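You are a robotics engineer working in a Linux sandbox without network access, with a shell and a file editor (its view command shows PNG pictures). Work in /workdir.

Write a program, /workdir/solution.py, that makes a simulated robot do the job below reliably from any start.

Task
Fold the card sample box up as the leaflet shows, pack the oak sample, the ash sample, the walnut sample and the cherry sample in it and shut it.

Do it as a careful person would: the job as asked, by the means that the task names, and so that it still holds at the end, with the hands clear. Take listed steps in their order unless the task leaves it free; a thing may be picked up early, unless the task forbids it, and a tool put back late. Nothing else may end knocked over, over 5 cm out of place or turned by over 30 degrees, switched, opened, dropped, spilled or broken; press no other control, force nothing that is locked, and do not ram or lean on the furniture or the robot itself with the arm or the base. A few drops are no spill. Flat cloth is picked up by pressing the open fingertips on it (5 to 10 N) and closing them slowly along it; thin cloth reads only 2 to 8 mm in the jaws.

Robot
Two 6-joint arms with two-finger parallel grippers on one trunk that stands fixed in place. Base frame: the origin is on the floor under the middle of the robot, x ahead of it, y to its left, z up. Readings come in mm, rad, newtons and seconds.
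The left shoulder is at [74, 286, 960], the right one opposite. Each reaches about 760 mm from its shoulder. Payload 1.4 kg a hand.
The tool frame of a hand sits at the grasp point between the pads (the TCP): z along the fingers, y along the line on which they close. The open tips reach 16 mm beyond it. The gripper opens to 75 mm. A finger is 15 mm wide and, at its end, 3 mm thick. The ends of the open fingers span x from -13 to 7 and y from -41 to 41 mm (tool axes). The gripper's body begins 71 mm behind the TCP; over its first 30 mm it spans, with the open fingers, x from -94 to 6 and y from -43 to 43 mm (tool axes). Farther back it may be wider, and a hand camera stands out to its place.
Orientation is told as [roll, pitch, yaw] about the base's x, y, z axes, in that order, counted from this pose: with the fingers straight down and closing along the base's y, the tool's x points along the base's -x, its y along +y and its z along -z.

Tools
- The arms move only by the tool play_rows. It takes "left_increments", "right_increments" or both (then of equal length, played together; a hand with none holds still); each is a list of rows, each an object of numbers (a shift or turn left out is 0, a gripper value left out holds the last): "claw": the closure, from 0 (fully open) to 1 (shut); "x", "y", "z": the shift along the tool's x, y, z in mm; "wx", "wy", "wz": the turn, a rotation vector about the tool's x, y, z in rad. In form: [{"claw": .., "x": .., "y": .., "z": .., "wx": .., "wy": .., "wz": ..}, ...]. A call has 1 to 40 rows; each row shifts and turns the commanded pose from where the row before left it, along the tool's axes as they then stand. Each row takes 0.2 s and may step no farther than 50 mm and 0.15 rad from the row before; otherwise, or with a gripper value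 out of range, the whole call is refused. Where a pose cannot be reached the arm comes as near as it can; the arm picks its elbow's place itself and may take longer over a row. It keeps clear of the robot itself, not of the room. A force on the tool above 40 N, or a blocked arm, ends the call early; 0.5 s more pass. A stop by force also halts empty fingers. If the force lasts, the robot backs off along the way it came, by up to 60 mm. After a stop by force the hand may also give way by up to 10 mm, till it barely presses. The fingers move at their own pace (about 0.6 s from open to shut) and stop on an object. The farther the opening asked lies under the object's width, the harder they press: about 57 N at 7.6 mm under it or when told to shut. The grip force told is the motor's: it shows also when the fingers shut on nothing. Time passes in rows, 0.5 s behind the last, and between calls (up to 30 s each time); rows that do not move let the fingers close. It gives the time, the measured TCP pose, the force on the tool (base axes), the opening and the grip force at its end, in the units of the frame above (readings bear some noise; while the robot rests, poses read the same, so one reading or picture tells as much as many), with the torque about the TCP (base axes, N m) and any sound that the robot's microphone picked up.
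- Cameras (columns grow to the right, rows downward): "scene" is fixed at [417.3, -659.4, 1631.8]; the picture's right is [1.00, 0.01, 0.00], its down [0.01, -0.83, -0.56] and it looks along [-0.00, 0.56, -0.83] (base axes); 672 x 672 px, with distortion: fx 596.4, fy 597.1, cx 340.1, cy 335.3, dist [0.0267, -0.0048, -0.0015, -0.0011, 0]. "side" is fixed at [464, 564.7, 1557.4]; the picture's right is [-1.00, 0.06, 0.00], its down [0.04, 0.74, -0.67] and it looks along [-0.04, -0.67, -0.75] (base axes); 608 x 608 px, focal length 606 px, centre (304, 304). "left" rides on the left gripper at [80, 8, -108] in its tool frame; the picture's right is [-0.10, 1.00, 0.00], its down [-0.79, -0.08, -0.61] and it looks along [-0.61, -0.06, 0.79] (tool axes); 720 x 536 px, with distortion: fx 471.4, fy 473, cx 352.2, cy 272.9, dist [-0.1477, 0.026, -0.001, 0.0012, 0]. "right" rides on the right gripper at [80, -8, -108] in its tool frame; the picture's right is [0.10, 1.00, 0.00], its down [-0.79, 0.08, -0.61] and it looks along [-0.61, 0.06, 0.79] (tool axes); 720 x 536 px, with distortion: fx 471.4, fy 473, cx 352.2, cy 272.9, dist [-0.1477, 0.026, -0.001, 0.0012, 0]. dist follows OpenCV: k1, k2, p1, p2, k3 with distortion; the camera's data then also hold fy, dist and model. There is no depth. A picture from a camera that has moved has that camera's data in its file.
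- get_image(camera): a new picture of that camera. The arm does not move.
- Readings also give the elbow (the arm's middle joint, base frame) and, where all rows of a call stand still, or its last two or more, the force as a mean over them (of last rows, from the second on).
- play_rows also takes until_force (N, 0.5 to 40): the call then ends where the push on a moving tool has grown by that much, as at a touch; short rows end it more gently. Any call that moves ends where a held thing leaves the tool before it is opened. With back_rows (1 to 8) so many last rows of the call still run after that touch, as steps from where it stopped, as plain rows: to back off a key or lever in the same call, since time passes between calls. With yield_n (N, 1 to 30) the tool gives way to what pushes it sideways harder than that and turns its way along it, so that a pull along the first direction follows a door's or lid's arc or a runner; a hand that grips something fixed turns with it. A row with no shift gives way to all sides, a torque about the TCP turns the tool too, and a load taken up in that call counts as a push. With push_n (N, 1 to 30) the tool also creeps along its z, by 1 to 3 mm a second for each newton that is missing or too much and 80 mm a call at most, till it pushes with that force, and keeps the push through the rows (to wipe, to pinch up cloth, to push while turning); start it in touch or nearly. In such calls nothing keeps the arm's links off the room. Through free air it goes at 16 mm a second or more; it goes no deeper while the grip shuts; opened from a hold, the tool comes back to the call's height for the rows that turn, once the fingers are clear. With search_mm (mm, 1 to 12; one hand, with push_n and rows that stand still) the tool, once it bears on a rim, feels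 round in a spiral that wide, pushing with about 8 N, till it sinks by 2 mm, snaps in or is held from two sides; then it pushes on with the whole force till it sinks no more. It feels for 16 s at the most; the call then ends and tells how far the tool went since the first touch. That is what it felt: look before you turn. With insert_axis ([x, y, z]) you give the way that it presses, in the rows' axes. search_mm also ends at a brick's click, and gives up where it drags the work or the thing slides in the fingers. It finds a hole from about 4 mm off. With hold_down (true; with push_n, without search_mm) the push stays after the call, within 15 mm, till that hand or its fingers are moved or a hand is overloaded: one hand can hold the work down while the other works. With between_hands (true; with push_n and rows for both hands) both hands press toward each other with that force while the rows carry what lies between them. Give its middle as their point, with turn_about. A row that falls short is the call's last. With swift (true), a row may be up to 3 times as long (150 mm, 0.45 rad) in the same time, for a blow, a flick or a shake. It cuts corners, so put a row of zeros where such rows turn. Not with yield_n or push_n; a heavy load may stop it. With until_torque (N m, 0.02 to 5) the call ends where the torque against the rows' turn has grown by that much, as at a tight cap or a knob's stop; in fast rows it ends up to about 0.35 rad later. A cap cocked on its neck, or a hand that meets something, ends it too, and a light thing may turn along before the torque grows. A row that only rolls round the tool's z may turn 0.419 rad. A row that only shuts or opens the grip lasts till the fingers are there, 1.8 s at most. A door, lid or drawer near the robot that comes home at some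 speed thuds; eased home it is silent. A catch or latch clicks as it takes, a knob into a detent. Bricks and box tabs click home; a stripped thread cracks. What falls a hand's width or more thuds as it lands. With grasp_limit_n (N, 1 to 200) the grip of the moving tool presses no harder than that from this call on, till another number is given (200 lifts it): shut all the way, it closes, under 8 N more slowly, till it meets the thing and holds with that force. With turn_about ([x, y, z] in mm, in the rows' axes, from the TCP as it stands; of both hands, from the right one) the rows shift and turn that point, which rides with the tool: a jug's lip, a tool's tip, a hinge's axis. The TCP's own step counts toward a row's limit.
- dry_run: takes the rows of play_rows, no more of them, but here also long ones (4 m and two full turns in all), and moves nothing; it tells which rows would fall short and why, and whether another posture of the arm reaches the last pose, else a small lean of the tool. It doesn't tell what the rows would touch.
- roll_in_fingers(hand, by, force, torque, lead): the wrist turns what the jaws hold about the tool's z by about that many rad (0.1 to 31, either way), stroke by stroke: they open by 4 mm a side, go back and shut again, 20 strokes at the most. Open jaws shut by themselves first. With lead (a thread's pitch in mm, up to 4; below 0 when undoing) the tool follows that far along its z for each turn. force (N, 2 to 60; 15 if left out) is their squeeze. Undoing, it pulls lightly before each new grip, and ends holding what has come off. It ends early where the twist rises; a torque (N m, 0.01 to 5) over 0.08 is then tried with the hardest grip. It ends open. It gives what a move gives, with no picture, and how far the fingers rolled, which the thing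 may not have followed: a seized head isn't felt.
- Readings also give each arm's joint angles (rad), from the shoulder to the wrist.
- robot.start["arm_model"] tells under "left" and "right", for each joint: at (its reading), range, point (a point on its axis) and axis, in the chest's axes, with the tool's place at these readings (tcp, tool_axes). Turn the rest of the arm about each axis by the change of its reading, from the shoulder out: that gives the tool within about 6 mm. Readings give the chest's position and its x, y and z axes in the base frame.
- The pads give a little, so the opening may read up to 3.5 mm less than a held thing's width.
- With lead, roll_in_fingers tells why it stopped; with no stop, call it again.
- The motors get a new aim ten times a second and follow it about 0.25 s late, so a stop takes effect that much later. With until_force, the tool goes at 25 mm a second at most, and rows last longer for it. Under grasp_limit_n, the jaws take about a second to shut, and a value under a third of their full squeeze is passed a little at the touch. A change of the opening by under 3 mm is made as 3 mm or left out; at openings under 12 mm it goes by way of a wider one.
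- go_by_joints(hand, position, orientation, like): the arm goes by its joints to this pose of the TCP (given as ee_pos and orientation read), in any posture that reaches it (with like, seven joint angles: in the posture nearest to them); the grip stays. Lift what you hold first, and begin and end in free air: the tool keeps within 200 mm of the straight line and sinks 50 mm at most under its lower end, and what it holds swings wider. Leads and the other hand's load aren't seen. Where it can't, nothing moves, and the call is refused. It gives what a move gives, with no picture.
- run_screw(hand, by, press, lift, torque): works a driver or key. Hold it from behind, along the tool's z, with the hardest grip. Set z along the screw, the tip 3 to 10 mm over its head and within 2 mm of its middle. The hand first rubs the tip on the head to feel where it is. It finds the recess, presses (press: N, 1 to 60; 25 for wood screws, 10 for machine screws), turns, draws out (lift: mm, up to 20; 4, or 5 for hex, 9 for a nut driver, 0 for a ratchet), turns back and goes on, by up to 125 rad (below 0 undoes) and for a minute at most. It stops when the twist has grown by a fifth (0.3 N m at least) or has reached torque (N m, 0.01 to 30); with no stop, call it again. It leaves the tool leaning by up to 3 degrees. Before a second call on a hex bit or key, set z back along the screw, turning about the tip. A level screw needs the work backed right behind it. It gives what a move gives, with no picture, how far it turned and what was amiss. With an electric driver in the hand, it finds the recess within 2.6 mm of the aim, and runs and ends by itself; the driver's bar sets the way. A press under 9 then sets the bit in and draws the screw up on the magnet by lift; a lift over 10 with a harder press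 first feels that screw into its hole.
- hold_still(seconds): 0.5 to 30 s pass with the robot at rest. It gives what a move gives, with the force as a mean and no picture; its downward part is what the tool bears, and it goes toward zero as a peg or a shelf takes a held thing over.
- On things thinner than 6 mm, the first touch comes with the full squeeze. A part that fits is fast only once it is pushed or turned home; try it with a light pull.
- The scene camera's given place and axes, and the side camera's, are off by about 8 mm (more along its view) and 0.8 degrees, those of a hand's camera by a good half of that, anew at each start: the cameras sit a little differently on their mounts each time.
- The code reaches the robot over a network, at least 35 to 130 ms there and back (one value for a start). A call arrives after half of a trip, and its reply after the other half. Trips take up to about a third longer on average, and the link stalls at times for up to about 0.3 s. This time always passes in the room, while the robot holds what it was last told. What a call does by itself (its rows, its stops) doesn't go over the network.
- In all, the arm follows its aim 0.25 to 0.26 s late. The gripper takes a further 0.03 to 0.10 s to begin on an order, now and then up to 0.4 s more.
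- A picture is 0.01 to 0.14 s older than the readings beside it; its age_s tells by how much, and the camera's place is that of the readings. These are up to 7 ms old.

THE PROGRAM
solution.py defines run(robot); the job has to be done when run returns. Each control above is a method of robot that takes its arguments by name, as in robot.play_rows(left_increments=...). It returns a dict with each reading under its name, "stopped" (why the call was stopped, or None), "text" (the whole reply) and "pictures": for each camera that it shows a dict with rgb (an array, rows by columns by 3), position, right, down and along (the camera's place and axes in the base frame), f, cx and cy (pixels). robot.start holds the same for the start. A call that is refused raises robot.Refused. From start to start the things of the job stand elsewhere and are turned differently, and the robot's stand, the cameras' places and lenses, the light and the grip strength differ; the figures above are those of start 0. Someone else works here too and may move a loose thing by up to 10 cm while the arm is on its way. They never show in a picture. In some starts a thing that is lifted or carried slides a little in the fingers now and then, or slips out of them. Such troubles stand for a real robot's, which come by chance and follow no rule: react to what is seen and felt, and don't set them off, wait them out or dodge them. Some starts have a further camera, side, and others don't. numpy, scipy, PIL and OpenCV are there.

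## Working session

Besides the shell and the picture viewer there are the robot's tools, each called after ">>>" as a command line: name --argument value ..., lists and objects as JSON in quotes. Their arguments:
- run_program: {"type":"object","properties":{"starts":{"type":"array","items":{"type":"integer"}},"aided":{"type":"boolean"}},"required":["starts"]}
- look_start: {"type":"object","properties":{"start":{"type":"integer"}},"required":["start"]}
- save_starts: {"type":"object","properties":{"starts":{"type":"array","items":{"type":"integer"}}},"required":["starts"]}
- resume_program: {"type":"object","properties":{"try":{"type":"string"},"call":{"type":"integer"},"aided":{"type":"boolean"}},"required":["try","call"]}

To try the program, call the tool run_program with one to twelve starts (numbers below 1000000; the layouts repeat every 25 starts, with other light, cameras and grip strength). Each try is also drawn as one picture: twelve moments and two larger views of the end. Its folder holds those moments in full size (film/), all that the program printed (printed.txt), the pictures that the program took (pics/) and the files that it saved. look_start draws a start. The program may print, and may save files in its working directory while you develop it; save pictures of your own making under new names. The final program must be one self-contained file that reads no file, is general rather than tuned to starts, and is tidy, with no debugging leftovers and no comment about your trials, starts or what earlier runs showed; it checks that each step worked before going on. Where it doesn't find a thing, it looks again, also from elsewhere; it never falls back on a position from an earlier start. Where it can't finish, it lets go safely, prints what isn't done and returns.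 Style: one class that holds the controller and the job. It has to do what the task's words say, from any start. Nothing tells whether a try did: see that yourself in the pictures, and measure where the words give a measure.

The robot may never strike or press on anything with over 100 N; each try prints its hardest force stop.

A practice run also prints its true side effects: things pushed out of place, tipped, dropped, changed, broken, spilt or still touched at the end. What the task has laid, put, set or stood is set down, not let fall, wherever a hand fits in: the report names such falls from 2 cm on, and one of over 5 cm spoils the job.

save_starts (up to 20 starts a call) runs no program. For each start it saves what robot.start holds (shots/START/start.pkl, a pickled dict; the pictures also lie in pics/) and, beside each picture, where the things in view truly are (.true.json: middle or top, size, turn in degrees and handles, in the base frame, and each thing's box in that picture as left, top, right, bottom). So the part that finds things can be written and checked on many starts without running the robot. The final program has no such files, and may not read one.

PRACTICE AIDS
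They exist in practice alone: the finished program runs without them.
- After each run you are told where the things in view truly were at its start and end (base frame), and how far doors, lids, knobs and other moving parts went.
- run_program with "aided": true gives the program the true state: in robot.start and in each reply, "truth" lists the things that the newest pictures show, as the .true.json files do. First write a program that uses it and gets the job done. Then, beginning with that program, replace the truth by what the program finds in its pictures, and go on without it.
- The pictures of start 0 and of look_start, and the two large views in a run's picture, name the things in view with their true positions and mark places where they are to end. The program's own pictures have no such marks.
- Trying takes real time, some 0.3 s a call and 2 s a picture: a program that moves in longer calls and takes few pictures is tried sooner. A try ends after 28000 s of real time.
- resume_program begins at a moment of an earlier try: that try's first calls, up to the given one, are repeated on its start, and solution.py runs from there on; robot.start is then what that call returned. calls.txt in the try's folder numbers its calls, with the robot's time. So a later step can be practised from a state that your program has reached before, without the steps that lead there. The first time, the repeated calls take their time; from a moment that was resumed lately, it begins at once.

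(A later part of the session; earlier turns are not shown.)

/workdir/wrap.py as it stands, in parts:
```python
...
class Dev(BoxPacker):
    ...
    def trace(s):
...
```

```bash
cd /workdir; for s in 1 8 12 19; do echo "=== $s"; grep -v "^  P " runs/060_start$s/log.txt | grep -v JUMP | grep -v "pinch>" | cut -c1-170; done
```

```text
=== 1
calib place err [0.4 1.  0.1] | l n6 res [0.3 0.5 0.3] cam [-2.5 -0.   0.1] | r n5 res [0.9 0.6 0.9] cam [-0.6 -1.9  2.2]
edge 261 home [386,-115,93] samples err ['[-3,0,0]', '[0,1,0]', '[0,-2,0]', '[0,0,0]']
126 slide> [16,26,0] 
149 slide> [3,5,0] 
calib place err [ 0.9 -0.   0. ] | l n15 res [0.5 0.4 0.2] cam [-2.5 -0.1  0.3] | r n14 res [0.5 0.4 0.6] cam [-0.4 -2.1  2.6]
388 slide> [3,0,0] 
470 fold_side> [1,-1,-3] fs=82 ffe=-6 fbe=-7
508 fold_side> [1,-2,-2] ns=86 nfe=-34 nbe=-34
542 fold_ear> [1,-2,-2] fs=73 fbe=80
584 fold_ear> [1,-1,-2] ns=82 nbe=86
619 fold_ear> [1,-2,-2] ffe=88
654 fold_ear> [1,-2,-2] ns=75 nfe=79
681 fold_ear> [1,-3,-2] ns=72 nfe=92
705 right_side> [0,-3,-3] fs=83
732 right_side> [0,-3,-2] ns=87
777 raise_front> [0,-4,-2] fw=48 wt=9 iw=58
   SOUND heard: click, click
836 lock_front> [0,-4,-3] fw=89 wt=90 iw=89 fs=89
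878 fold_wing> [0,-4,-3] 
921 fold_wing> [0,-4,-2] Fw=96
963 fold_wing> [0,-3,-2] 
1004 fold_wing> [1,-1,-2] 
1044 fold_wing> [1,-1,-2] Nw=87
1079 fold_wing> [1,0,-2] Nw=68
Not finished: gave up while folding the near wing (4 tries did not do it); this and the later steps are not done.
   back_off at call 1079 fold_wing
calls 1081 real 1925 s cpu 48 s
=== 8
calib place err [  0.5   1.1 360.6] | l n5 res [0.3 0.1 0.3] cam [ 1.  -4.3 -3. ] | r n4 res [0.1 0.5 0.2] cam [-1.6 -0.   1.4]
edge 311 home [396,115,-93] samples err ['[-3,1,-1]', '[5,0,0]', '[-6,0,-1]', '[3,1,-1]']
110 slide> [30,-4,-6] 
133 slide> [4,-1,-2] 
calib place err [  0.2   1.7 360.4] | l n14 res [0.2 0.6 0.5] cam [ 0.5 -3.8 -2.4] | r n13 res [0.3 0.5 0.4] cam [-1.7 -0.2  1.1]
403 fold_side> [6,-8,-1] fs=83 ffe=-6 fbe=-7
442 fold_side> [6,-8,-2] ns=87 nfe=-32 nbe=-32
478 fold_ear> [6,-8,-2] fs=74 fbe=87
518 fold_ear> [6,-8,-2] ns=75 nbe=86
556 fold_ear> [6,-8,-2] ffe=88 fbe=83
596 fold_ear> [6,-8,-2] ns=71 nfe=86
620 right_side> [5,-9,-1] fs=83
648 right_side> [5,-9,-1] ns=88
695 raise_front> [5,-10,-2] fw=49 iw=64
   SOUND heard: click, click
754 lock_front> [5,-10,-2] fw=89 wt=90 iw=90 fs=89 nfe=90
796 fold_wing> [6,-11,-2] Fw=97
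836 fold_wing> [6,-12,-2] Nw=94
867 fold_flap> [6,-12,-2] flap=54
903 break_back> [6,-13,-2] bw=18 flap=48 fbe=86
941 raise_back> [6,-14,-2] bw=36
972 transfer> [6,-14,-1] 
in box cherry 0.66390574 [  1.    0.  179.4]
994 transfer> [6,-14,-1] 
in box walnut 0.39000326 [  0.    0.  184.4]
1019 transfer> [6,-14,-1] 
in box oak 0.49334824 [  4.   -3.  361.4]
1045 transfer> [6,-14,-1] 
Stopped while packing the ash sample: the ash sample is not in the jaws
   back_off at call 1053 transfer
1069 transfer> [6,-14,-1] 
in box ash 0.60563314 [  1.   -2.  360.4]
1090 transfer> [6,-14,-1] 
1153 shut> [6,-6,-1] bw=49 lid=35 flap=54
1209 shut> [10,2,-1] 
1266 shut> [11,8,0] 
1325 shut> [12,14,0] 
Not finished: gave up while shutting the box (4 tries did not do it); this and the later steps are not done.
   back_off at call 1325 shut
calls 1327 real 2369 s cpu 56 s
=== 12
calib place err [0.8 0.1 0.1] | l n6 res [0.1 0.2 0.1] cam [-0.1 -6.3 -2.8] | r n5 res [0.3 0.3 0.7] cam [-5.7 -3.5 -7.4]
edge 261 home [386,-115,93] samples err ['[-1,0,0]', '[1,2,-1]', '[-1,-1,0]', '[-1,1,-1]']
97 slide> [10,-4,1] 
115 slide> [3,-2,0] 
calib place err [ 0.9 -0.7  0.1] | l n15 res [0.6 0.5 0.3] cam [ 0.2 -5.9 -3. ] | r n14 res [0.6 0.4 0.5] cam [-5.7 -4.1 -6.9]
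366 fold_side> [5,1,0] fs=83 ffe=-6 fbe=-8
404 fold_side> [4,1,1] ns=86 nfe=-34 nbe=-34
440 fold_ear> [4,1,1] fs=72 fbe=84
480 fold_ear> [4,1,1] ns=82 nbe=88
517 fold_ear> [4,1,0] ffe=90
552 fold_ear> [4,0,0] ns=75 nfe=78
577 fold_ear> [3,0,1] nfe=87
601 right_side> [3,-1,0] fs=84
628 right_side> [3,-1,1] ns=87
676 raise_front> [3,-1,1] fw=52 wt=45 iw=18
735 lock_front> [3,-1,1] wt=52 iw=46
796 lock_front> [3,1,0] 
859 lock_front> [4,3,0] 
927 lock_front> [3,13,-1] wt=47 iw=63
Not finished: gave up while rolling the inner wall in (4 tries did not do it); this and the later steps are not done.
   back_off at call 927 lock_front
calls 929 real 1668 s cpu 41 s
=== 19
calib place err [-0.2  0.4  0.3] | l n6 res [0.6 0.2 0.4] cam [-1.6  0.1 10.3] | r n6 res [1.2 0.4 0.3] cam [ 1.  -1.1 -0.9]
edge 211 home [390,-115,93] samples err ['[0,-1,0]', '[3,0,0]', '[-1,-1,0]', '[2,-2,0]']
106 slide> [-10,10,-4] 
calib place err [ 0.5 -0.3 -0.3] | l n15 res [0.8 0.7 0.5] cam [-2.1 -0.2 11.5] | r n15 res [0.5 0.3 0.4] cam [ 1.1 -1.3 -0.4]
217 slide> [2,2,-1] 
Stopped while creasing the flap: left hand out of reach, approached as far as the arm can
   back_off at call 374 pinch
425 fold_side> [-2,-9,1] fs=83 ffe=-7 fbe=-8
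465 fold_side> [-1,-10,1] ns=86 nfe=-32 nbe=-32
499 fold_ear> [-1,-10,1] fs=74 fbe=79
541 fold_ear> [-1,-10,1] ns=81 nbe=87
577 fold_ear> [-25,-3,-8] fs=83 ffe=-3
600 slide> [-7,0,-4] 
634 fold_ear> [-32,13,-13] 
657 slide> [-8,-1,-5] 
690 fold_ear> [-33,13,-15] 
713 slide> [-8,0,-6] 
746 fold_ear> [-33,14,-15] 
Not finished: gave up while folding the far front ear in (4 tries did not do it); this and the later steps are not done.
   back_off at call 746 fold_ear
calls 748 real 1351 s cpu 39 s
```

```bash
cd /workdir; cat src/1_head.py
```

```text
"""Fold the card sample box, pack the four wood samples in it and shut it.

The flat blank is the yardstick: both arms and all cameras are calibrated against its outline.
It is then slid to a place that both hands reach, and a hinged model of it is fitted to new
pictures after every fold.  Folds are planned in the box frame: origin under the middle of the
base, u across and away from the robot, v toward the lid, z up.  Lengths are mm, forces N, and
fold and lean angles degrees.
"""
import re
from collections import namedtuple
from types import SimpleNamespace

import cv2
import numpy as np
from scipy.ndimage import gaussian_filter1d, map_coordinates, uniform_filter1d
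from scipy.optimize import least_squares, lsq_linear
from scipy.spatial import ConvexHull
from scipy.spatial.transform import Rotation

U, V, UP = np.eye(3)
ZERO = np.zeros(3)
HANDS = ('left', 'right')
TABLE = 740.0
GENTLY = 3.5

# The arms: moving joints, their stiffness (N m/rad) and friction (rad), and points of the hand.
JOINTS = [0, 1, 3, 4, 5, 6]
STIFFNESS = np.array([80, 80, 80, 10, 10, 10.0])
FRICTION = np.array([5, 15, 8, 11, 11, 10]) * 1e-3
NEUTRAL = np.array([0, 0.7, 1.5, 0.8, 1.57, 0])
FINGERS_DOWN = np.diag([-1.0, 1, -1])
TIP = np.array([0, 0, 16.0])
PALM = np.array([-94, 0, -71.0])
CAMERA = np.array([89, 0, -120.0])
WRIST = np.array([-44, 0, -167.0])
CHEST = np.array([0, 0, 960.0])
TRUNK_PLATE = (140, 830)

# An arm's errors: joint offsets, sag per N m, shift and turn of its camera and of its base.
ERROR_MEAN = np.r_[np.zeros(6), 0, 0.001, 0.001, 0.012, 0.0155, 0.0015, np.zeros(10), -0.014, 0]
ERROR_SPREAD = np.r_[[0.04] * 6, [0.001] * 3, [0.003] * 3, [4] * 3, [0.01] * 3, [15] * 3, [0.007] * 3]

CARD = 3.0
SAMPLE = np.array([58.0, 44.0, 17.0])
# The samples' label (middle, length, width), and log colours against the table (yellow, warmth, light).
LABEL = (14, 17, 37)
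LABEL_COLOUR = (0.12, -0.27, 0.74)
WOODS = {'oak': (0.2, 0.23, 0.44), 'cherry': (-0.18, 0.48, -0.1),
         'ash': (0.19, -0.09, 0.76), 'walnut': (-0.06, 0.12, -0.29)}
COLOUR_WEIGHTS = np.float32([2, 1.2, 1])
SIDES = {1: 'far', -1: 'near'}

# Where the left hand looks over the table from (x, y, heading of its camera side); the right one mirrors it.
LOOKOUTS = [(300, 420, 180), (330, 230, 150), (300, 540, 200)]

# Stances in the box frame (u, v, z, lean along u, lean along v, heading of the camera side),
# first for the hand at the front of the box, then for the hand at its lid.
WATCH = [(-45, -175, 180, 0, 0.18, 270), (-45, 295, 180, 0, -0.12, 90)]
SIGHTS = [
    [(60, -130, 50, -0.2, 0.3, 270), (-30, -150, 50, 0.4, -0.3, 210), (-50, -20, 70, -0.4, 0.5, 180),
     (10, 30, 100, 0.4, -0.3, 210), (-80, -40, 50, 0.4, 0.3, 90), (-110, -180, 100, 0.4, 0.3, 270),
     (-20, -200, 50, -0.3, 0.5, 210), (-80, 30, 100, -0.3, -0.3, 120), (10, -170, 70, -0.4, 0.4, 270)],
    [(60, 190, 50, -0.1, -0.5, 120), (-30, 280, 50, 0.3, 0.3, 150), (10, 60, 70, -0.3, -0.2, 240),
     (-90, 150, 50, 0.4, -0.5, 210), (-40, 310, 50, -0.4, -0.3, 180), (20, 280, 100, 0.4, -0.5, 90),
     (-70, 60, 100, 0.4, 0.3, 120), (70, 280, 50, -0.4, -0.5, 120), (-60, 310, 70, -0.2, 0.3, 90)]]

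# The edges that get folded: a point of the hinge, the way to the edge and its length, the camera side.
Flap = namedtuple('Flap', 'hinge outward length side')
FLAPS = {'far side': Flap((91.6, -20), U, 47.8, V), 'near side': Flap((-91.6, -26), -U, 47.8, -V),
         'far wing': Flap((87, 211), U, 40, V), 'near wing': Flap((-87, 211), -U, 40, V),
         'inner wall': Flap((0, -128), -V, 49.4, -U), 'flap': Flap((0, 267.6), V, 40.7, -U)}
ROLL = ['front wall', 'wall top', 'inner wall']
EAR_LEANS = {'far back ear': (0.1, -0.13, 213), 'near back ear': (0, -0.27, 207),
             'far front ear': (0.05, 0.05, 150), 'near front ear': (0, 0.05, 125)}

# Points to slide the box by, the best first, again for the front hand and for the other.
PINS = [[('inner wall', u, -152) for u in (0, 60, -60)] + [('base', u, -40) for u in (0, 30, -30)],
        [('flap', u, 285) for u in (0, 55, -55)] + [('lid', u, v) for v in (240, 195, 150) for u in (0, 40, -40)]]

Panel = namedtuple('Panel', 'parent pivot axis outline')
Way = namedtuple('Way', 'pose gap force at free', defaults=(None, ZERO, TIP, ()))
Way.__doc__ = """A true pose of the TCP, the jaw opening, and the force to apply at the tool point `at`.
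Along the directions in `free` the force counts and the place does not."""


def blank_panels():
    """The panels of the blank, parents first, each with its hinge and its outline when flat."""
    def across(half):
        return half + [(-u, v) for u, v in reversed(half)]

    panels = {'base': Panel(None, (0, 0), U, across([(91.6, -76.6), (91.6, 76.6)]))}
    for name, parent, hinge, half in [
            ('front wall', 'base', -76.6, [(91.5, -124.5), (91.5, -76.6)]),
            ('wall top', 'front wall', -124.5, [(88.6, -131.4), (88.6, -124.5)]),
            ('inner wall', 'wall top', -131.4, [(32, -177.4), (34, -180.3), (66, -180.3), (68, -177.4),
                                                (85.7, -177.4), (88.6, -131.4)]),
            ('back wall', 'base', 76.6, [(91.5, 76.6), (91.5, 124.5)]),
            ('lid', 'back wall', 124.5, [(87, 124.5), (87, 267.6)]),
            ('flap', 'lid', 267.6, [(82.5, 267.6), (70.3, 308.3)])]:
        panels[name] = Panel(parent, (0, hinge), np.sign(hinge) * U, across(half))
    for sign, side in SIDES.items():
        for name, parent, pivot, axis, outline in [
                ('side', 'base', (91.6 * sign, 0), -sign * V,
                 [(91.6, -73.2), (139.4, -73.2), (139.4, 73.2), (91.6, 73.2)]),
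                ('front ear', side + ' side', (0, -73.2), -U,
                 [(94.8, -73.2), (94.8, -133.1), (128, -133.1), (137.6, -112.5), (137.6, -73.2)]),
                ('back ear', side + ' side', (0, 73.2), U,
                 [(94.8, 73.2), (137.6, 73.2), (137.6, 108.5), (128.3, 129), (94.8, 129)]),
                ('wing', 'lid', (87 * sign, 0), -sign * V,
                 [(87, 130), (101, 135.6), (112, 148), (120, 161.5), (127, 176), (127, 246), (87, 262)])]:
            panels[f'{side} {name}'] = Panel(parent, pivot, axis, [(sign * u, v) for u, v in outline[::sign]])
    return panels


PANELS = blank_panels()
HINGES = list(PANELS)[1:]


def sin(degrees):
    return np.sin(np.radians(degrees))


def cos(degrees):
    return np.cos(np.radians(degrees))


def size(vector):
    return np.linalg.norm(vector, axis=-1)


def unit(vector):
    return np.asarray(vector) / (size(vector)[..., None] + 1e-12)


def heading(degrees):
    return np.array([cos(degrees), sin(degrees), 0])


def rotation(vector):
    return cv2.Rodrigues(np.asarray(vector, float))[0]


def turn_of(matrix):
    return Rotation.from_matrix(matrix).as_rotvec()


def frame(axes=np.eye(3), origin=ZERO):
    matrix = np.eye(4)
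    matrix[:3, :3], matrix[:3, 3] = axes, origin
    return matrix


def frame_of(axes, origin):
    """The nearest rigid frame to three rounded axes."""
    left, _, right = np.linalg.svd(np.array(axes).T)
    return frame(left @ right, origin)


def nudge(six):
    return frame(rotation(six[3:]), six[:3])


def stand_error(error):
    """The part of an arm's errors that shifts the whole arm and turns it about the chest."""
    return frame(origin=CHEST) @ nudge(error[18:]) @ frame(origin=-CHEST)


def difference(first, second):
    """Shift and turn from one frame to another, in the axes of the first."""
    change = invert(first) @ second
    return np.r_[change[:3, 3], turn_of(change[:3, :3])]


def invert(pose):
    return frame(pose[:3, :3].T, -pose[:3, :3].T @ pose[:3, 3])


def carry(pose, points):
    return np.asarray(points, float) @ pose[:3, :3].T + pose[:3, 3]


def hinge_turn(point, axis, angle):
    turn = rotation(axis * angle)
    return frame(turn, point - turn @ point)


def tool_pose(point, along, camera_side, at=TIP):
    """The pose with the tool point `at` on `point` and the fingers pointing `along`."""
    z = unit(along)
    x = unit(camera_side - z * (z @ camera_side))
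    axes = np.c_[x, np.cross(z, x), z]
    return frame(axes, point - axes @ at)


def thickness(depth):
    """How thick a finger is at this distance from its tip."""
    return np.interp(depth, [0, 26, 50, 63], [2.4, 7, 16.5, 22])


FINGER_EDGES = np.array([(x, y * thickness(depth), TIP[2] - depth) for depth in np.arange(0, 51, 2.5)
                         for x in (6.5, -5 - 0.93 * depth) for y in (1, -1)])


def panel_frames(angles):
    """Where the hinge angles put each panel, in the box frame."""
    frames = {'base': np.eye(4)}
    for name in HINGES:
        parent, pivot, axis, _ = PANELS[name]
        frames[name] = frames[parent] @ hinge_turn(np.r_[pivot, CARD / 2], axis, np.radians(angles.get(name, 0)))
    return frames


def slab(outline):
    """A panel's corners, its bounding planes, and points along its rim with their outward normals."""
    outline = np.array(outline, float)
    corners = np.array([(u, v, z) for u, v in outline for z in (0, CARD)])
    points, normals = [], []
    for start, end in zip(outline, np.roll(outline, -1, 0)):
        length, along = size(end - start), unit(end - start)
        count = int(length / 5) if length > 8 else 0
        points += [np.r_[start + along * length * (i + 0.5) / count, 0] for i in range(count)]
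        normals += [(along[1], -along[0], 0)] * count
    planes = np.unique(ConvexHull(corners).equations.round(5), axis=0)
    return SimpleNamespace(corners=corners, planes=planes, points=np.array(points), normals=np.array(normals))


SLABS = {name: slab(panel.outline) for name, panel in PANELS.items()}


def blend(first, second, part):
    turn = rotation(part * turn_of(first.pose[:3, :3].T @ second.pose[:3, :3]))
    origin, force, at = (a + (b - a) * part for a, b in (
        (first.pose[:3, 3], second.pose[:3, 3]), (first.force, second.force), (first.at, second.at)))
    return Way(frame(first.pose[:3, :3] @ turn, origin), second.gap, force, at, second.free)


def raised(way, height=0):
    """The same way point higher up and without its force."""
    return Way(frame(origin=height * UP) @ way.pose, way.gap, at=way.at)


def tip_of(way):
    return carry(way.pose, TIP)


def at_least(way, level):
    """The same way point with its tip no lower than this level."""
    return raised(way, max(0, level - tip_of(way)[2]))


def wrap(degrees):
    return (degrees + 180) % 360 - 180


class BoxPacker:
    """The controller of both arms, the sight of the cameras, and the job itself."""

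    def __init__(self, robot):
        self.robot = robot
        self.troubles = (RuntimeError, robot.Refused)
        self.reading = robot.start
        self.arms = {hand: self.read_arm(hand) for hand in HANDS}
        for hand in HANDS:
            self.resync(hand)
        self.fixed_cameras = {name: np.eye(4) for name in robot.start['pictures'] if name not in HANDS}
        self.table_colour = {}
        self.sightings = []
        self.mirror = 1
        self.front, self.rear = HANDS
        self.place = self.home = np.zeros(3)
        self.angles = dict.fromkeys(HINGES, 0.0)
        self.locked = set()
        self.table_edge = 0.0
        self.holder = self.held = None
        self.way_back = {}
        self.samples = {}
        self.packed = set()
        self.doing = 'looking for the box'
```

```bash
cd /workdir; cat > tr.sh <<'E'
#!/bin/sh
# tr.sh RUN START FROM TO [f|r|b]
awk -v a=$3 -v b=$4 '$1>=a && $1<=b' runs/$1_start$2/trace.txt | python3 -c "
import sys,re
w='${5:-b}'; last={}
for l in sys.stdin:
    p=[x.strip() for x in l.split('|')]; A=dict(re.findall(r'(\w+)=(-?\d+)',p[3])); box=p[3].split()[1]
    ch=' '.join('%s=%s'%(k,v) for k,v in A.items() if abs(int(v)-int(last.get(k,0)))>1)
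    for k,v in A.items():
        if abs(int(v)-int(last.get(k,0)))>1: last[k]=v
    print(p[0].split()[0],p[1] if w in 'fb' else '',p[2] if w in 'rb' else '',box,ch)
"
E
chmod +x tr.sh; grep "pinch>" runs/060_start12/log.txt; ./tr.sh 060 12 640 735 f | cut -c1-150
```

```text
188 pinch> [4,-2,1] fs=10
210 pinch> [5,-2,0] ns=18
238 pinch> [4,0,0] wt=7 iw=13
256 pinch> [5,0,0] Fw=7
278 pinch> [5,0,0] Fw=19
301 pinch> [5,0,0] Nw=19
325 pinch> [5,2,0] flap=22
640 p[0,-172,4] e[0,0,2] F[0,1,-1] w[0,0,1] g0/0  [0,0,0] wt=7 iw=13 fs=84 ffe=90 fbe=81 ns=87 nfe=87 nbe=88
641 p[0,-168,14] e[0,-1,0] F[-1,2,-1] w[0,0,1] g0/0  [0,0,0] fw=2 wt=9
642 p[0,-164,24] e[0,0,1] F[-1,2,0] w[0,1,1] g0/0  [0,0,0] fw=6 wt=12 iw=19
643 p[0,-160,34] e[0,1,-1] F[-1,3,0] w[0,1,1] g0/0  [0,0,0] fw=9 wt=15 iw=22
644 p[0,-154,42] e[0,-1,-1] F[-1,3,0] w[0,1,1] g0/0  [0,0,0] fw=13
645 p[0,-149,49] e[0,0,-1] F[-1,3,1] w[0,1,1] g0/0  [0,0,0] fw=16 wt=17 iw=25
646 p[0,-143,56] e[0,-3,-4] F[0,3,-1] w[0,1,1] g0/0  [0,0,0] fw=20
647 p[0,-136,63] e[0,0,-1] F[0,3,0] w[0,2,2] g0/0  [0,0,0] fw=29
648 p[0,-128,69] e[0,-1,0] F[0,3,-1] w[0,2,2] g0/0  [0,0,0] fw=35
649 p[0,-120,75] e[0,0,0] F[0,3,-2] w[0,2,1] g0/0  [0,0,0] fw=42
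650 p[0,-113,78] e[0,0,1] F[0,3,-2] w[0,2,1] g0/0  [0,0,0] fw=47
651 p[0,-107,80] e[1,1,1] F[0,3,-2] w[0,2,1] g0/0  [0,0,0] fw=52
652 p[0,-95,78] e[0,3,4] F[0,4,-5] w[0,2,0] g33/0  [0,0,0] fw=64
653 p[0,-84,79] e[0,0,0] F[0,4,-5] w[0,2,-1] g46/0  [0,0,0] fw=70
654 p[0,-74,78] e[-1,-2,0] F[0,4,-4] w[0,2,-1] g46/0  [0,0,0] fw=76
655 p[0,-65,76] e[0,0,1] F[0,4,-5] w[0,2,-2] g46/0  [0,0,0] fw=86 nfe=89
656 p[0,-56,73] e[0,-1,2] F[0,4,-6] w[0,2,-2] g46/0  [0,0,0] fw=91 wt=19 iw=27
657 p[0,-49,68] e[0,-3,2] F[0,5,-8] w[0,2,-3] g46/0  [0,0,0] wt=26 iw=33 ffe=92 nfe=92
658 p[0,-46,63] e[0,-2,1] F[0,5,-8] w[0,2,-4] g46/0  [0,0,0] wt=37 nfe=95
659 p[0,-44,58] e[0,-2,-1] F[0,5,-7] w[0,3,-5] g46/0  [0,0,0] wt=52 ffe=96 nfe=100
660 p[0,-44,55] e[0,1,-1] F[0,4,-7] w[0,3,-4] g42/0  [0,0,0] wt=58 nfe=98
661 p[0,-44,52] e[0,1,-1] F[0,3,-7] w[0,2,-4] g42/0  [0,0,0] wt=62
662 p[0,-44,50] e[0,1,1] F[0,3,-7] w[0,2,-4] g42/0  [0,0,0] 
663 p[0,-45,47] e[0,1,3] F[0,2,-6] w[0,2,-4] g42/0  [0,0,0] iw=36
664 p[0,-46,44] e[0,3,4] F[0,2,-8] w[0,2,-5] g39/0  [0,0,0] wt=66 fs=86 nfe=96
665 p[0,-46,42] e[0,3,4] F[0,2,-9] w[0,1,-6] g39/0  [0,0,0] wt=71
666 p[0,-48,40] e[0,4,1] F[0,1,-8] w[0,1,-6] g35/1  [0,0,0] wt=81 fs=88 ffe=94 nfe=94
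667 p[0,-49,37] e[0,3,-2] F[0,0,-7] w[0,0,-6] g35/1  [0,0,0] wt=90 ns=89
668 p[0,-49,118] e[0,-2,1] F[0,-1,2] w[0,0,0] g44/0  [0,0,0] fw=52 wt=45 iw=18 fs=84 ffe=90 ns=87 nfe=87
669 p[-50,-173,180] e[1,-3,1] F[0,0,-1] w[0,0,0] g44/0  [0,0,0] 
670 p[-50,-173,180] e[0,-3,1] F[0,0,0] w[0,0,0] g0/39  [0,0,0] 
671 p[-50,-173,180] e[0,-3,1] F[0,0,0] w[0,0,0] g0/39  [0,0,0] 
672 p[-50,-173,180] e[0,-3,1] F[0,0,0] w[0,0,0] g0/39  [0,0,0] flap=22 Fw=19 Nw=18
673 p[-50,-173,180] e[0,-3,1] F[0,0,0] w[0,0,0] g0/39  [0,0,0] 
677 p[-51,-173,180] e[0,-4,1] F[0,0,0] w[0,0,0] g0/39  [0,0,0] 
678 p[-51,-173,180] e[0,-4,1] F[0,0,0] w[0,0,0] g0/39  [0,0,0] 
679 p[-51,-173,180] e[-1,-4,1] F[0,0,0] w[0,0,0] g0/39  [0,-1,0] 
680 p[-68,-110,109] e[1,0,-2] F[0,1,-1] w[0,0,0] g42/0  [0,-1,-1] 
681 p[-68,-110,69] e[2,-1,0] F[0,2,-2] w[0,0,0] g42/0  [0,-1,-1] 
682 p[-68,-105,71] e[2,0,-1] F[0,3,-3] w[0,0,0] g42/0  [0,-1,-1] 
683 p[-68,-99,73] e[1,1,2] F[0,3,-3] w[0,1,0] g42/0  [0,-1,0] 
684 p[-68,-87,75] e[0,-1,1] F[0,4,-4] w[0,1,-1] g42/0  [0,-1,0] fw=56 wt=48
685 p[-68,-77,73] e[0,0,1] F[0,4,-4] w[0,1,-2] g42/0  [0,-1,0] fw=62 wt=53
686 p[-68,-67,71] e[1,1,0] F[-1,3,-4] w[0,1,-3] g46/0  [0,-1,0] fw=68 wt=58 iw=20
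687 p[-68,-58,66] e[1,0,-3] F[-1,3,-6] w[0,1,-3] g46/1  [0,-1,0] fw=70 wt=68 iw=22
688 p[-68,-50,61] e[0,-3,-2] F[-1,4,-7] w[-1,0,-3] g42/0  [0,-1,0] fw=73 wt=73 iw=24
689 p[-68,-45,55] e[0,-2,-2] F[-1,3,-8] w[-1,0,-3] g43/1  [0,-1,0] fw=80 wt=75 iw=26 fs=86 ffe=99
690 p[-68,-44,52] e[1,-2,0] F[-1,2,-6] w[-1,0,-3] g40/1  [0,-1,0] wt=78 fs=88 nfe=89
691 p[-68,-44,48] e[1,-1,1] F[-1,1,-6] w[-1,0,-3] g40/1  [0,-1,0] fw=82 iw=28 ffe=102 nfe=92
692 p[-68,-44,45] e[1,-2,1] F[-1,2,-7] w[-1,0,-3] g37/1  [0,-1,0] wt=82 iw=30 fs=91 ffe=100 ns=89 nfe=90
693 p[-68,-45,42] e[0,-1,2] F[-1,1,-7] w[-1,0,-4] g37/0  [0,-1,0] 
694 p[-68,-46,39] e[0,-1,4] F[-1,1,-8] w[-1,0,-5] g36/6  [0,-1,0] wt=80 iw=34
695 p[-68,-48,37] e[1,0,7] F[-2,2,-13] w[-1,1,-7] g35/5  [0,-1,0] iw=36
696 p[-68,-50,34] e[0,0,6] F[-2,2,-15] w[-1,0,-8] g29/13  [0,-1,0] fw=85 wt=60 iw=68 ffe=98
697 p[-68,-52,32] e[-2,2,0] F[-2,0,-13] w[-1,-1,-8] g28/1  [0,-1,0] wt=70 iw=71 fs=89 ffe=89
698 p[-68,-52,32] e[-2,-5,-7] F[-1,0,-6] w[-1,-1,-8] g28/1  [0,-1,0] fw=88 wt=75 iw=79
699 p[-68,-55,31] e[-4,0,-7] F[0,-1,1] w[0,0,-4] g26/0  [0,-1,0] iw=76
700 p[-68,-58,31] e[-4,0,-5] F[1,-1,3] w[0,0,0] g26/2  [0,-1,0] 
701 p[-68,-61,30] e[-3,0,0] F[1,0,5] w[1,1,3] g26/2  [0,-1,0] wt=71 iw=74
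702 p[-68,-64,30] e[-3,1,2] F[1,1,4] w[1,1,3] g26/3  [0,0,0] 
703 p[-68,-67,30] e[-3,1,3] F[2,1,3] w[1,2,3] g26/2  [0,0,0] fs=87
704 p[-68,-67,29] e[-2,0,4] F[2,1,3] w[1,1,2] g26/2  [0,0,0] ffe=91
705 p[-68,-67,29] e[-2,0,5] F[2,1,2] w[1,1,1] g26/2  [0,0,0] 
706 p[-68,-67,28] e[-1,1,5] F[2,1,1] w[1,1,0] g26/1  [0,0,0] fw=90
707 p[-68,-67,27] e[-1,1,4] F[1,1,-1] w[1,1,-1] g26/1  [0,0,0] wt=74
708 p[-68,-67,27] e[-1,1,2] F[2,1,0] w[0,1,-2] g26/2  [0,0,0] wt=76
709 p[-68,-67,26] e[-1,1,3] F[1,1,-1] w[0,1,-3] g26/1  [0,0,0] wt=78 iw=72
710 p[-68,-67,26] e[-1,0,3] F[1,1,-2] w[0,1,-3] g26/1  [0,0,0] 
711 p[-68,-67,26] e[-1,0,3] F[1,1,-3] w[0,1,-4] g26/1  [0,0,0] 
712 p[-68,-67,26] e[-1,1,4] F[0,1,-4] w[0,1,-4] g26/1  [0,0,0] 
713 p[56,-67,56] e[-2,-1,2] F[-1,0,-26] w[0,0,-24] g26/2  [0,0,0] fw=88 wt=90 iw=59 fs=89
714 p[56,-71,55] e[-3,4,3] F[-1,-2,-29] w[0,0,-24] g18/24  [0,0,0] wt=92 iw=68
715 p[56,-74,55] e[-3,6,4] F[0,-3,-28] w[0,0,-24] g18/50  [0,0,0] iw=70
716 p[56,-72,55] e[-3,4,4] F[-1,-1,-27] w[0,0,-24] g18/31  [0,0,0] 
717 p[56,-71,55] e[-3,3,2] F[-1,-1,-27] w[0,0,-24] g19/5  [0,0,0] 
718 p[56,-74,55] e[-3,6,4] F[0,-3,-28] w[0,0,-24] g17/42  [0,0,0] wt=90
719 p[56,-71,55] e[-3,4,3] F[-1,-1,-27] w[0,0,-24] g18/21  [0,0,0] 
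720 p[56,-74,55] e[-3,5,4] F[0,-2,-27] w[0,0,-24] g17/51  [0,0,0] wt=88 iw=75
721 p[56,-71,55] e[-3,3,4] F[0,-1,-26] w[0,0,-24] g17/18  [0,0,0] 
722 p[56,-74,55] e[-3,5,4] F[0,-3,-27] w[0,0,-24] g16/51  [0,0,0] 
723 p[56,-71,55] e[-2,3,3] F[-1,-1,-26] w[0,0,-24] g17/15  [0,0,0] iw=77
724 p[56,-74,55] e[-3,5,5] F[0,-2,-27] w[0,0,-24] g16/51  [0,0,0] wt=86
725 p[56,-71,55] e[-2,3,3] F[-1,-1,-26] w[0,0,-24] g17/13  [0,0,0] 
726 p[56,-75,55] e[-3,6,4] F[0,-3,-27] w[0,0,-24] g16/51  [0,0,0] 
727 p[-68,-73,80] e[1,-1,-1] F[0,0,-1] w[0,0,0] g40/0  [0,0,0] fw=52 wt=52 iw=46 fs=84 ns=87 nfe=87
728 p[-51,-173,180] e[2,-1,2] F[0,0,-2] w[0,0,0] g40/0  [0,0,0] ffe=88
729 p[-51,-173,180] e[2,0,2] F[0,0,-2] w[0,0,0] g0/38  [0,0,0] 
730 p[-51,-173,180] e[2,-1,2] F[0,0,-1] w[0,0,0] g0/38  [0,0,0] 
731 p[-51,-173,180] e[2,-1,2] F[0,1,-1] w[0,0,0] g0/37  [0,0,0] 
732 p[-51,-173,180] e[2,-1,2] F[0,1,-1] w[0,0,0] g0/38  [0,0,0] 
```

```bash
cd /workdir; ./tr.sh 060 5 700 742 f | cut -c1-130; ./tr.sh 060 8 716 748 f | cut -c1-130
```

```text
700 p[-68,-63,67] e[1,-2,-2] F[0,4,-7] w[0,1,-4] g39/0  [0,0,0] fw=73 wt=4 iw=85 fs=83 fbe=82 ns=84 nfe=87 nbe=86
701 p[-68,-54,62] e[1,-2,-2] F[0,4,-8] w[0,1,-4] g39/0  [0,0,0] fw=80 iw=91 ffe=88
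702 p[-68,-48,57] e[1,-5,-4] F[-1,4,-8] w[0,0,-4] g39/0  [0,0,0] fw=84 wt=7 iw=100 nfe=89
703 p[-68,-48,53] e[1,-2,-1] F[0,2,-6] w[0,1,-3] g39/0  [0,0,0] fw=87
704 p[-68,-47,50] e[0,-2,0] F[0,2,-6] w[-1,0,-3] g39/1  [0,0,0] fw=89
705 p[-68,-48,47] e[0,-1,2] F[0,2,-5] w[-1,1,-3] g35/0  [0,0,0] iw=104 ffe=90
706 p[-68,-48,44] e[0,0,2] F[0,1,-6] w[0,1,-4] g35/1  [0,0,0] fw=91 iw=107 nfe=91
707 p[-68,-49,41] e[-1,2,2] F[0,0,-6] w[0,1,-5] g31/0  [0,0,0] fw=89 iw=112 nfe=89
708 p[-68,-50,38] e[-1,1,1] F[0,1,-8] w[0,0,-6] g31/1  [0,0,0] wt=9 iw=117
709 p[-68,-52,36] e[-1,3,2] F[0,0,-9] w[0,0,-6] g27/6  [0,0,0] wt=11 iw=119
710 p[-68,-54,33] e[-1,3,3] F[0,-1,-10] w[0,-1,-6] g27/3  [0,0,0] wt=13
711 p[-68,-57,32] e[-1,5,6] F[0,-2,-7] w[0,0,-7] g27/3  [-1,1,0] iw=121 fs=85
712 p[-68,-57,32] e[-1,3,0] F[0,-1,-7] w[0,0,-7] g28/1  [-1,2,0] iw=123
713 p[-68,-59,32] e[0,4,-2] F[0,-1,-6] w[0,0,-7] g28/1  [-1,2,0] iw=125 ns=86
714 p[-68,-62,31] e[-1,5,-1] F[1,-2,-4] w[0,0,-5] g28/1  [-1,2,0] 
715 p[-68,-64,30] e[0,3,-1] F[1,-1,-3] w[1,-1,-4] g28/1  [-1,2,0] 
716 p[-68,-67,30] e[-1,4,0] F[1,-1,-2] w[1,0,-3] g27/1  [-1,2,0] 
717 p[-68,-67,29] e[0,2,1] F[1,-1,-1] w[1,-1,-3] g28/1  [-1,2,0] iw=127
718 p[-68,-67,29] e[1,2,2] F[1,-2,-2] w[1,-1,-3] g28/1  [-1,2,0] 
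719 p[-68,-67,28] e[1,2,2] F[1,-2,-2] w[1,-2,-4] g28/2  [-1,2,0] wt=15
720 p[-68,-67,27] e[1,2,2] F[1,-2,-4] w[0,-2,-4] g28/2  [-1,2,0] 
721 p[-68,-67,27] e[1,1,2] F[0,-2,-5] w[0,-2,-5] g28/2  [-1,2,0] wt=17
722 p[-68,-67,26] e[1,1,6] F[0,-2,-5] w[0,-2,-6] g27/1  [-1,2,0] 
723 p[-68,-67,26] e[0,1,7] F[-1,-2,-7] w[-1,-2,-6] g28/1  [-1,2,0] wt=15
724 p[-68,-67,26] e[0,1,7] F[-2,-2,-7] w[-1,-1,-6] g28/1  [-1,2,0] 
725 p[-68,-67,26] e[1,1,7] F[-2,-1,-7] w[-1,-1,-6] g28/1  [-1,2,0] 
726 p[56,-67,56] e[0,1,5] F[1,0,-29] w[0,0,-24] g27/0  [-1,2,0] 
727 p[56,-71,55] e[-1,6,6] F[2,-2,-31] w[0,0,-24] g19/23  [-1,2,0] wt=23 fs=87
728 p[56,-74,55] e[0,3,5] F[2,-2,-30] w[0,0,-24] g11/30  [-1,2,0] wt=44 iw=125
729 p[56,-72,55] e[-1,2,4] F[1,-1,-28] w[0,0,-24] g14/2  [-1,2,0] wt=54 iw=112 ns=88
730 p[56,-71,55] e[-1,1,2] F[1,0,-27] w[0,0,-24] g18/0  [-1,2,0] wt=82 iw=82 fs=89
731 p[56,-74,55] e[-1,4,3] F[1,-2,-28] w[0,0,-24] g12/40  [-1,2,0] wt=74 iw=98
732 p[56,-71,55] e[-1,1,3] F[1,0,-26] w[0,0,-24] g15/0  [-1,2,0] iw=95
733 p[56,-74,55] e[-1,5,3] F[2,-2,-28] w[0,0,-24] g10/31  [-1,2,0] wt=69 iw=109
734 p[56,-71,55] e[-1,1,1] F[1,0,-26] w[0,0,-24] g16/1  [-1,2,0] wt=87 iw=93
735 p[56,-74,55] e[-1,4,1] F[1,-2,-28] w[0,0,-24] g9/33  [-1,2,0] 
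736 p[56,-71,55] e[0,1,1] F[1,0,-26] w[0,0,-24] g16/0  [-1,2,0] wt=90 iw=91
737 p[56,-74,55] e[-1,4,1] F[1,-2,-28] w[0,0,-24] g9/34  [-1,2,0] 
738 p[56,-71,55] e[-1,0,1] F[1,0,-26] w[0,0,-24] g15/0  [-1,2,0] iw=89
739 p[56,-75,55] e[-1,4,1] F[1,-2,-27] w[0,0,-24] g9/46  [-1,2,0] 
740 p[-68,-73,80] e[0,-2,-3] F[0,0,1] w[0,0,0] g40/0  [-1,2,0] 
741 p[-44,-174,180] e[1,0,1] F[0,0,-3] w[0,0,0] g40/0  [0,2,0] 
742 p[-44,-174,180] e[1,1,1] F[0,0,-1] w[0,0,0] g0/39  [0,2,0] 
716 p[-68,-52,36] e[-1,2,2] F[0,-1,-7] w[0,-1,-3] g25/3  [0,0,0] fw=90 wt=11 iw=122 fs=84 ffe=90 fbe=83 ns=86 nfe=90 nbe=86
717 p[-68,-54,33] e[-1,2,3] F[0,-1,-9] w[0,-1,-4] g24/1  [0,0,0] 
718 p[-68,-57,32] e[0,3,0] F[0,-1,-7] w[0,-1,-5] g26/7  [0,0,0] iw=126
719 p[-68,-59,32] e[0,3,0] F[0,-1,-5] w[0,-1,-4] g25/3  [0,0,0] wt=13 fs=86
720 p[-68,-62,31] e[0,3,1] F[0,-1,-5] w[0,0,-3] g25/2  [0,0,0] iw=128
721 p[-68,-64,30] e[0,3,1] F[0,-1,-5] w[0,0,-3] g25/2  [0,0,0] 
722 p[-68,-67,30] e[0,3,2] F[0,-1,-4] w[0,0,-3] g25/2  [0,0,0] 
723 p[-68,-67,29] e[0,1,3] F[0,0,-4] w[0,0,-3] g25/2  [0,0,0] 
724 p[-68,-67,29] e[0,1,4] F[0,0,-6] w[0,0,-4] g25/2  [0,0,0] 
725 p[-68,-67,28] e[1,1,4] F[0,0,-6] w[0,0,-5] g25/1  [0,0,0] 
726 p[-68,-67,27] e[1,1,4] F[-1,0,-8] w[-1,0,-6] g25/2  [0,0,0] 
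727 p[-68,-67,27] e[0,1,4] F[-2,0,-8] w[-1,0,-6] g25/3  [0,0,0] 
728 p[-68,-67,26] e[0,1,6] F[-1,0,-7] w[-1,0,-6] g25/3  [0,0,0] 
729 p[-68,-67,26] e[1,1,6] F[-2,0,-7] w[-1,0,-6] g25/3  [0,0,0] 
730 p[-68,-67,26] e[1,1,6] F[-2,0,-7] w[-2,0,-6] g25/2  [0,0,0] 
731 p[-68,-67,26] e[0,1,7] F[-2,0,-8] w[-2,0,-6] g25/2  [0,0,0] 
732 p[56,-67,56] e[0,0,4] F[1,1,-28] w[0,0,-24] g25/2  [0,0,0] iw=130
733 p[56,-71,55] e[-1,4,5] F[2,-1,-30] w[0,0,-24] g19/23  [0,0,1] wt=24
734 p[56,-74,55] e[-1,2,4] F[2,0,-30] w[0,0,-24] g11/31  [0,0,1] wt=45 iw=125 fs=88 ns=88
735 p[56,-72,55] e[0,2,4] F[1,0,-29] w[0,0,-24] g14/2  [0,0,0] wt=58 iw=109
736 p[56,-71,55] e[0,1,1] F[1,1,-28] w[0,0,-24] g18/0  [0,0,0] wt=81 iw=83
737 p[56,-74,55] e[0,3,2] F[1,-1,-29] w[0,0,-24] g13/47  [0,0,1] wt=73 iw=97
738 p[56,-71,55] e[0,2,3] F[1,1,-28] w[0,0,-24] g15/1  [0,0,1] wt=75
739 p[56,-74,55] e[0,3,3] F[2,-1,-29] w[0,0,-24] g9/32  [0,0,1] wt=70 iw=110
740 p[56,-71,55] e[0,1,1] F[1,1,-27] w[0,0,-24] g15/0  [0,0,1] wt=84 iw=95
741 p[56,-74,55] e[-1,2,1] F[1,0,-28] w[0,0,-24] g9/38  [0,0,1] 
742 p[56,-71,55] e[0,0,1] F[1,1,-28] w[0,0,-24] g15/0  [0,0,1] wt=87 iw=93
743 p[56,-74,55] e[-1,2,0] F[1,0,-28] w[0,0,-24] g9/39  [0,0,1] 
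744 p[56,-71,55] e[1,0,1] F[1,1,-27] w[0,0,-24] g15/0  [0,0,1] wt=89 iw=91
745 p[56,-75,55] e[0,2,0] F[1,0,-29] w[0,0,-24] g9/51  [0,0,1] wt=91
746 p[-68,-73,80] e[1,1,-4] F[-1,0,-1] w[0,0,0] g40/0  [0,0,1] 
747 p[-56,-184,180] e[1,0,-1] F[0,0,0] w[0,0,0] g40/0  [0,0,1] 
748 p[-56,-184,180] e[1,0,-1] F[0,0,0] w[0,0,0] g0/44  [0,0,1] 
```

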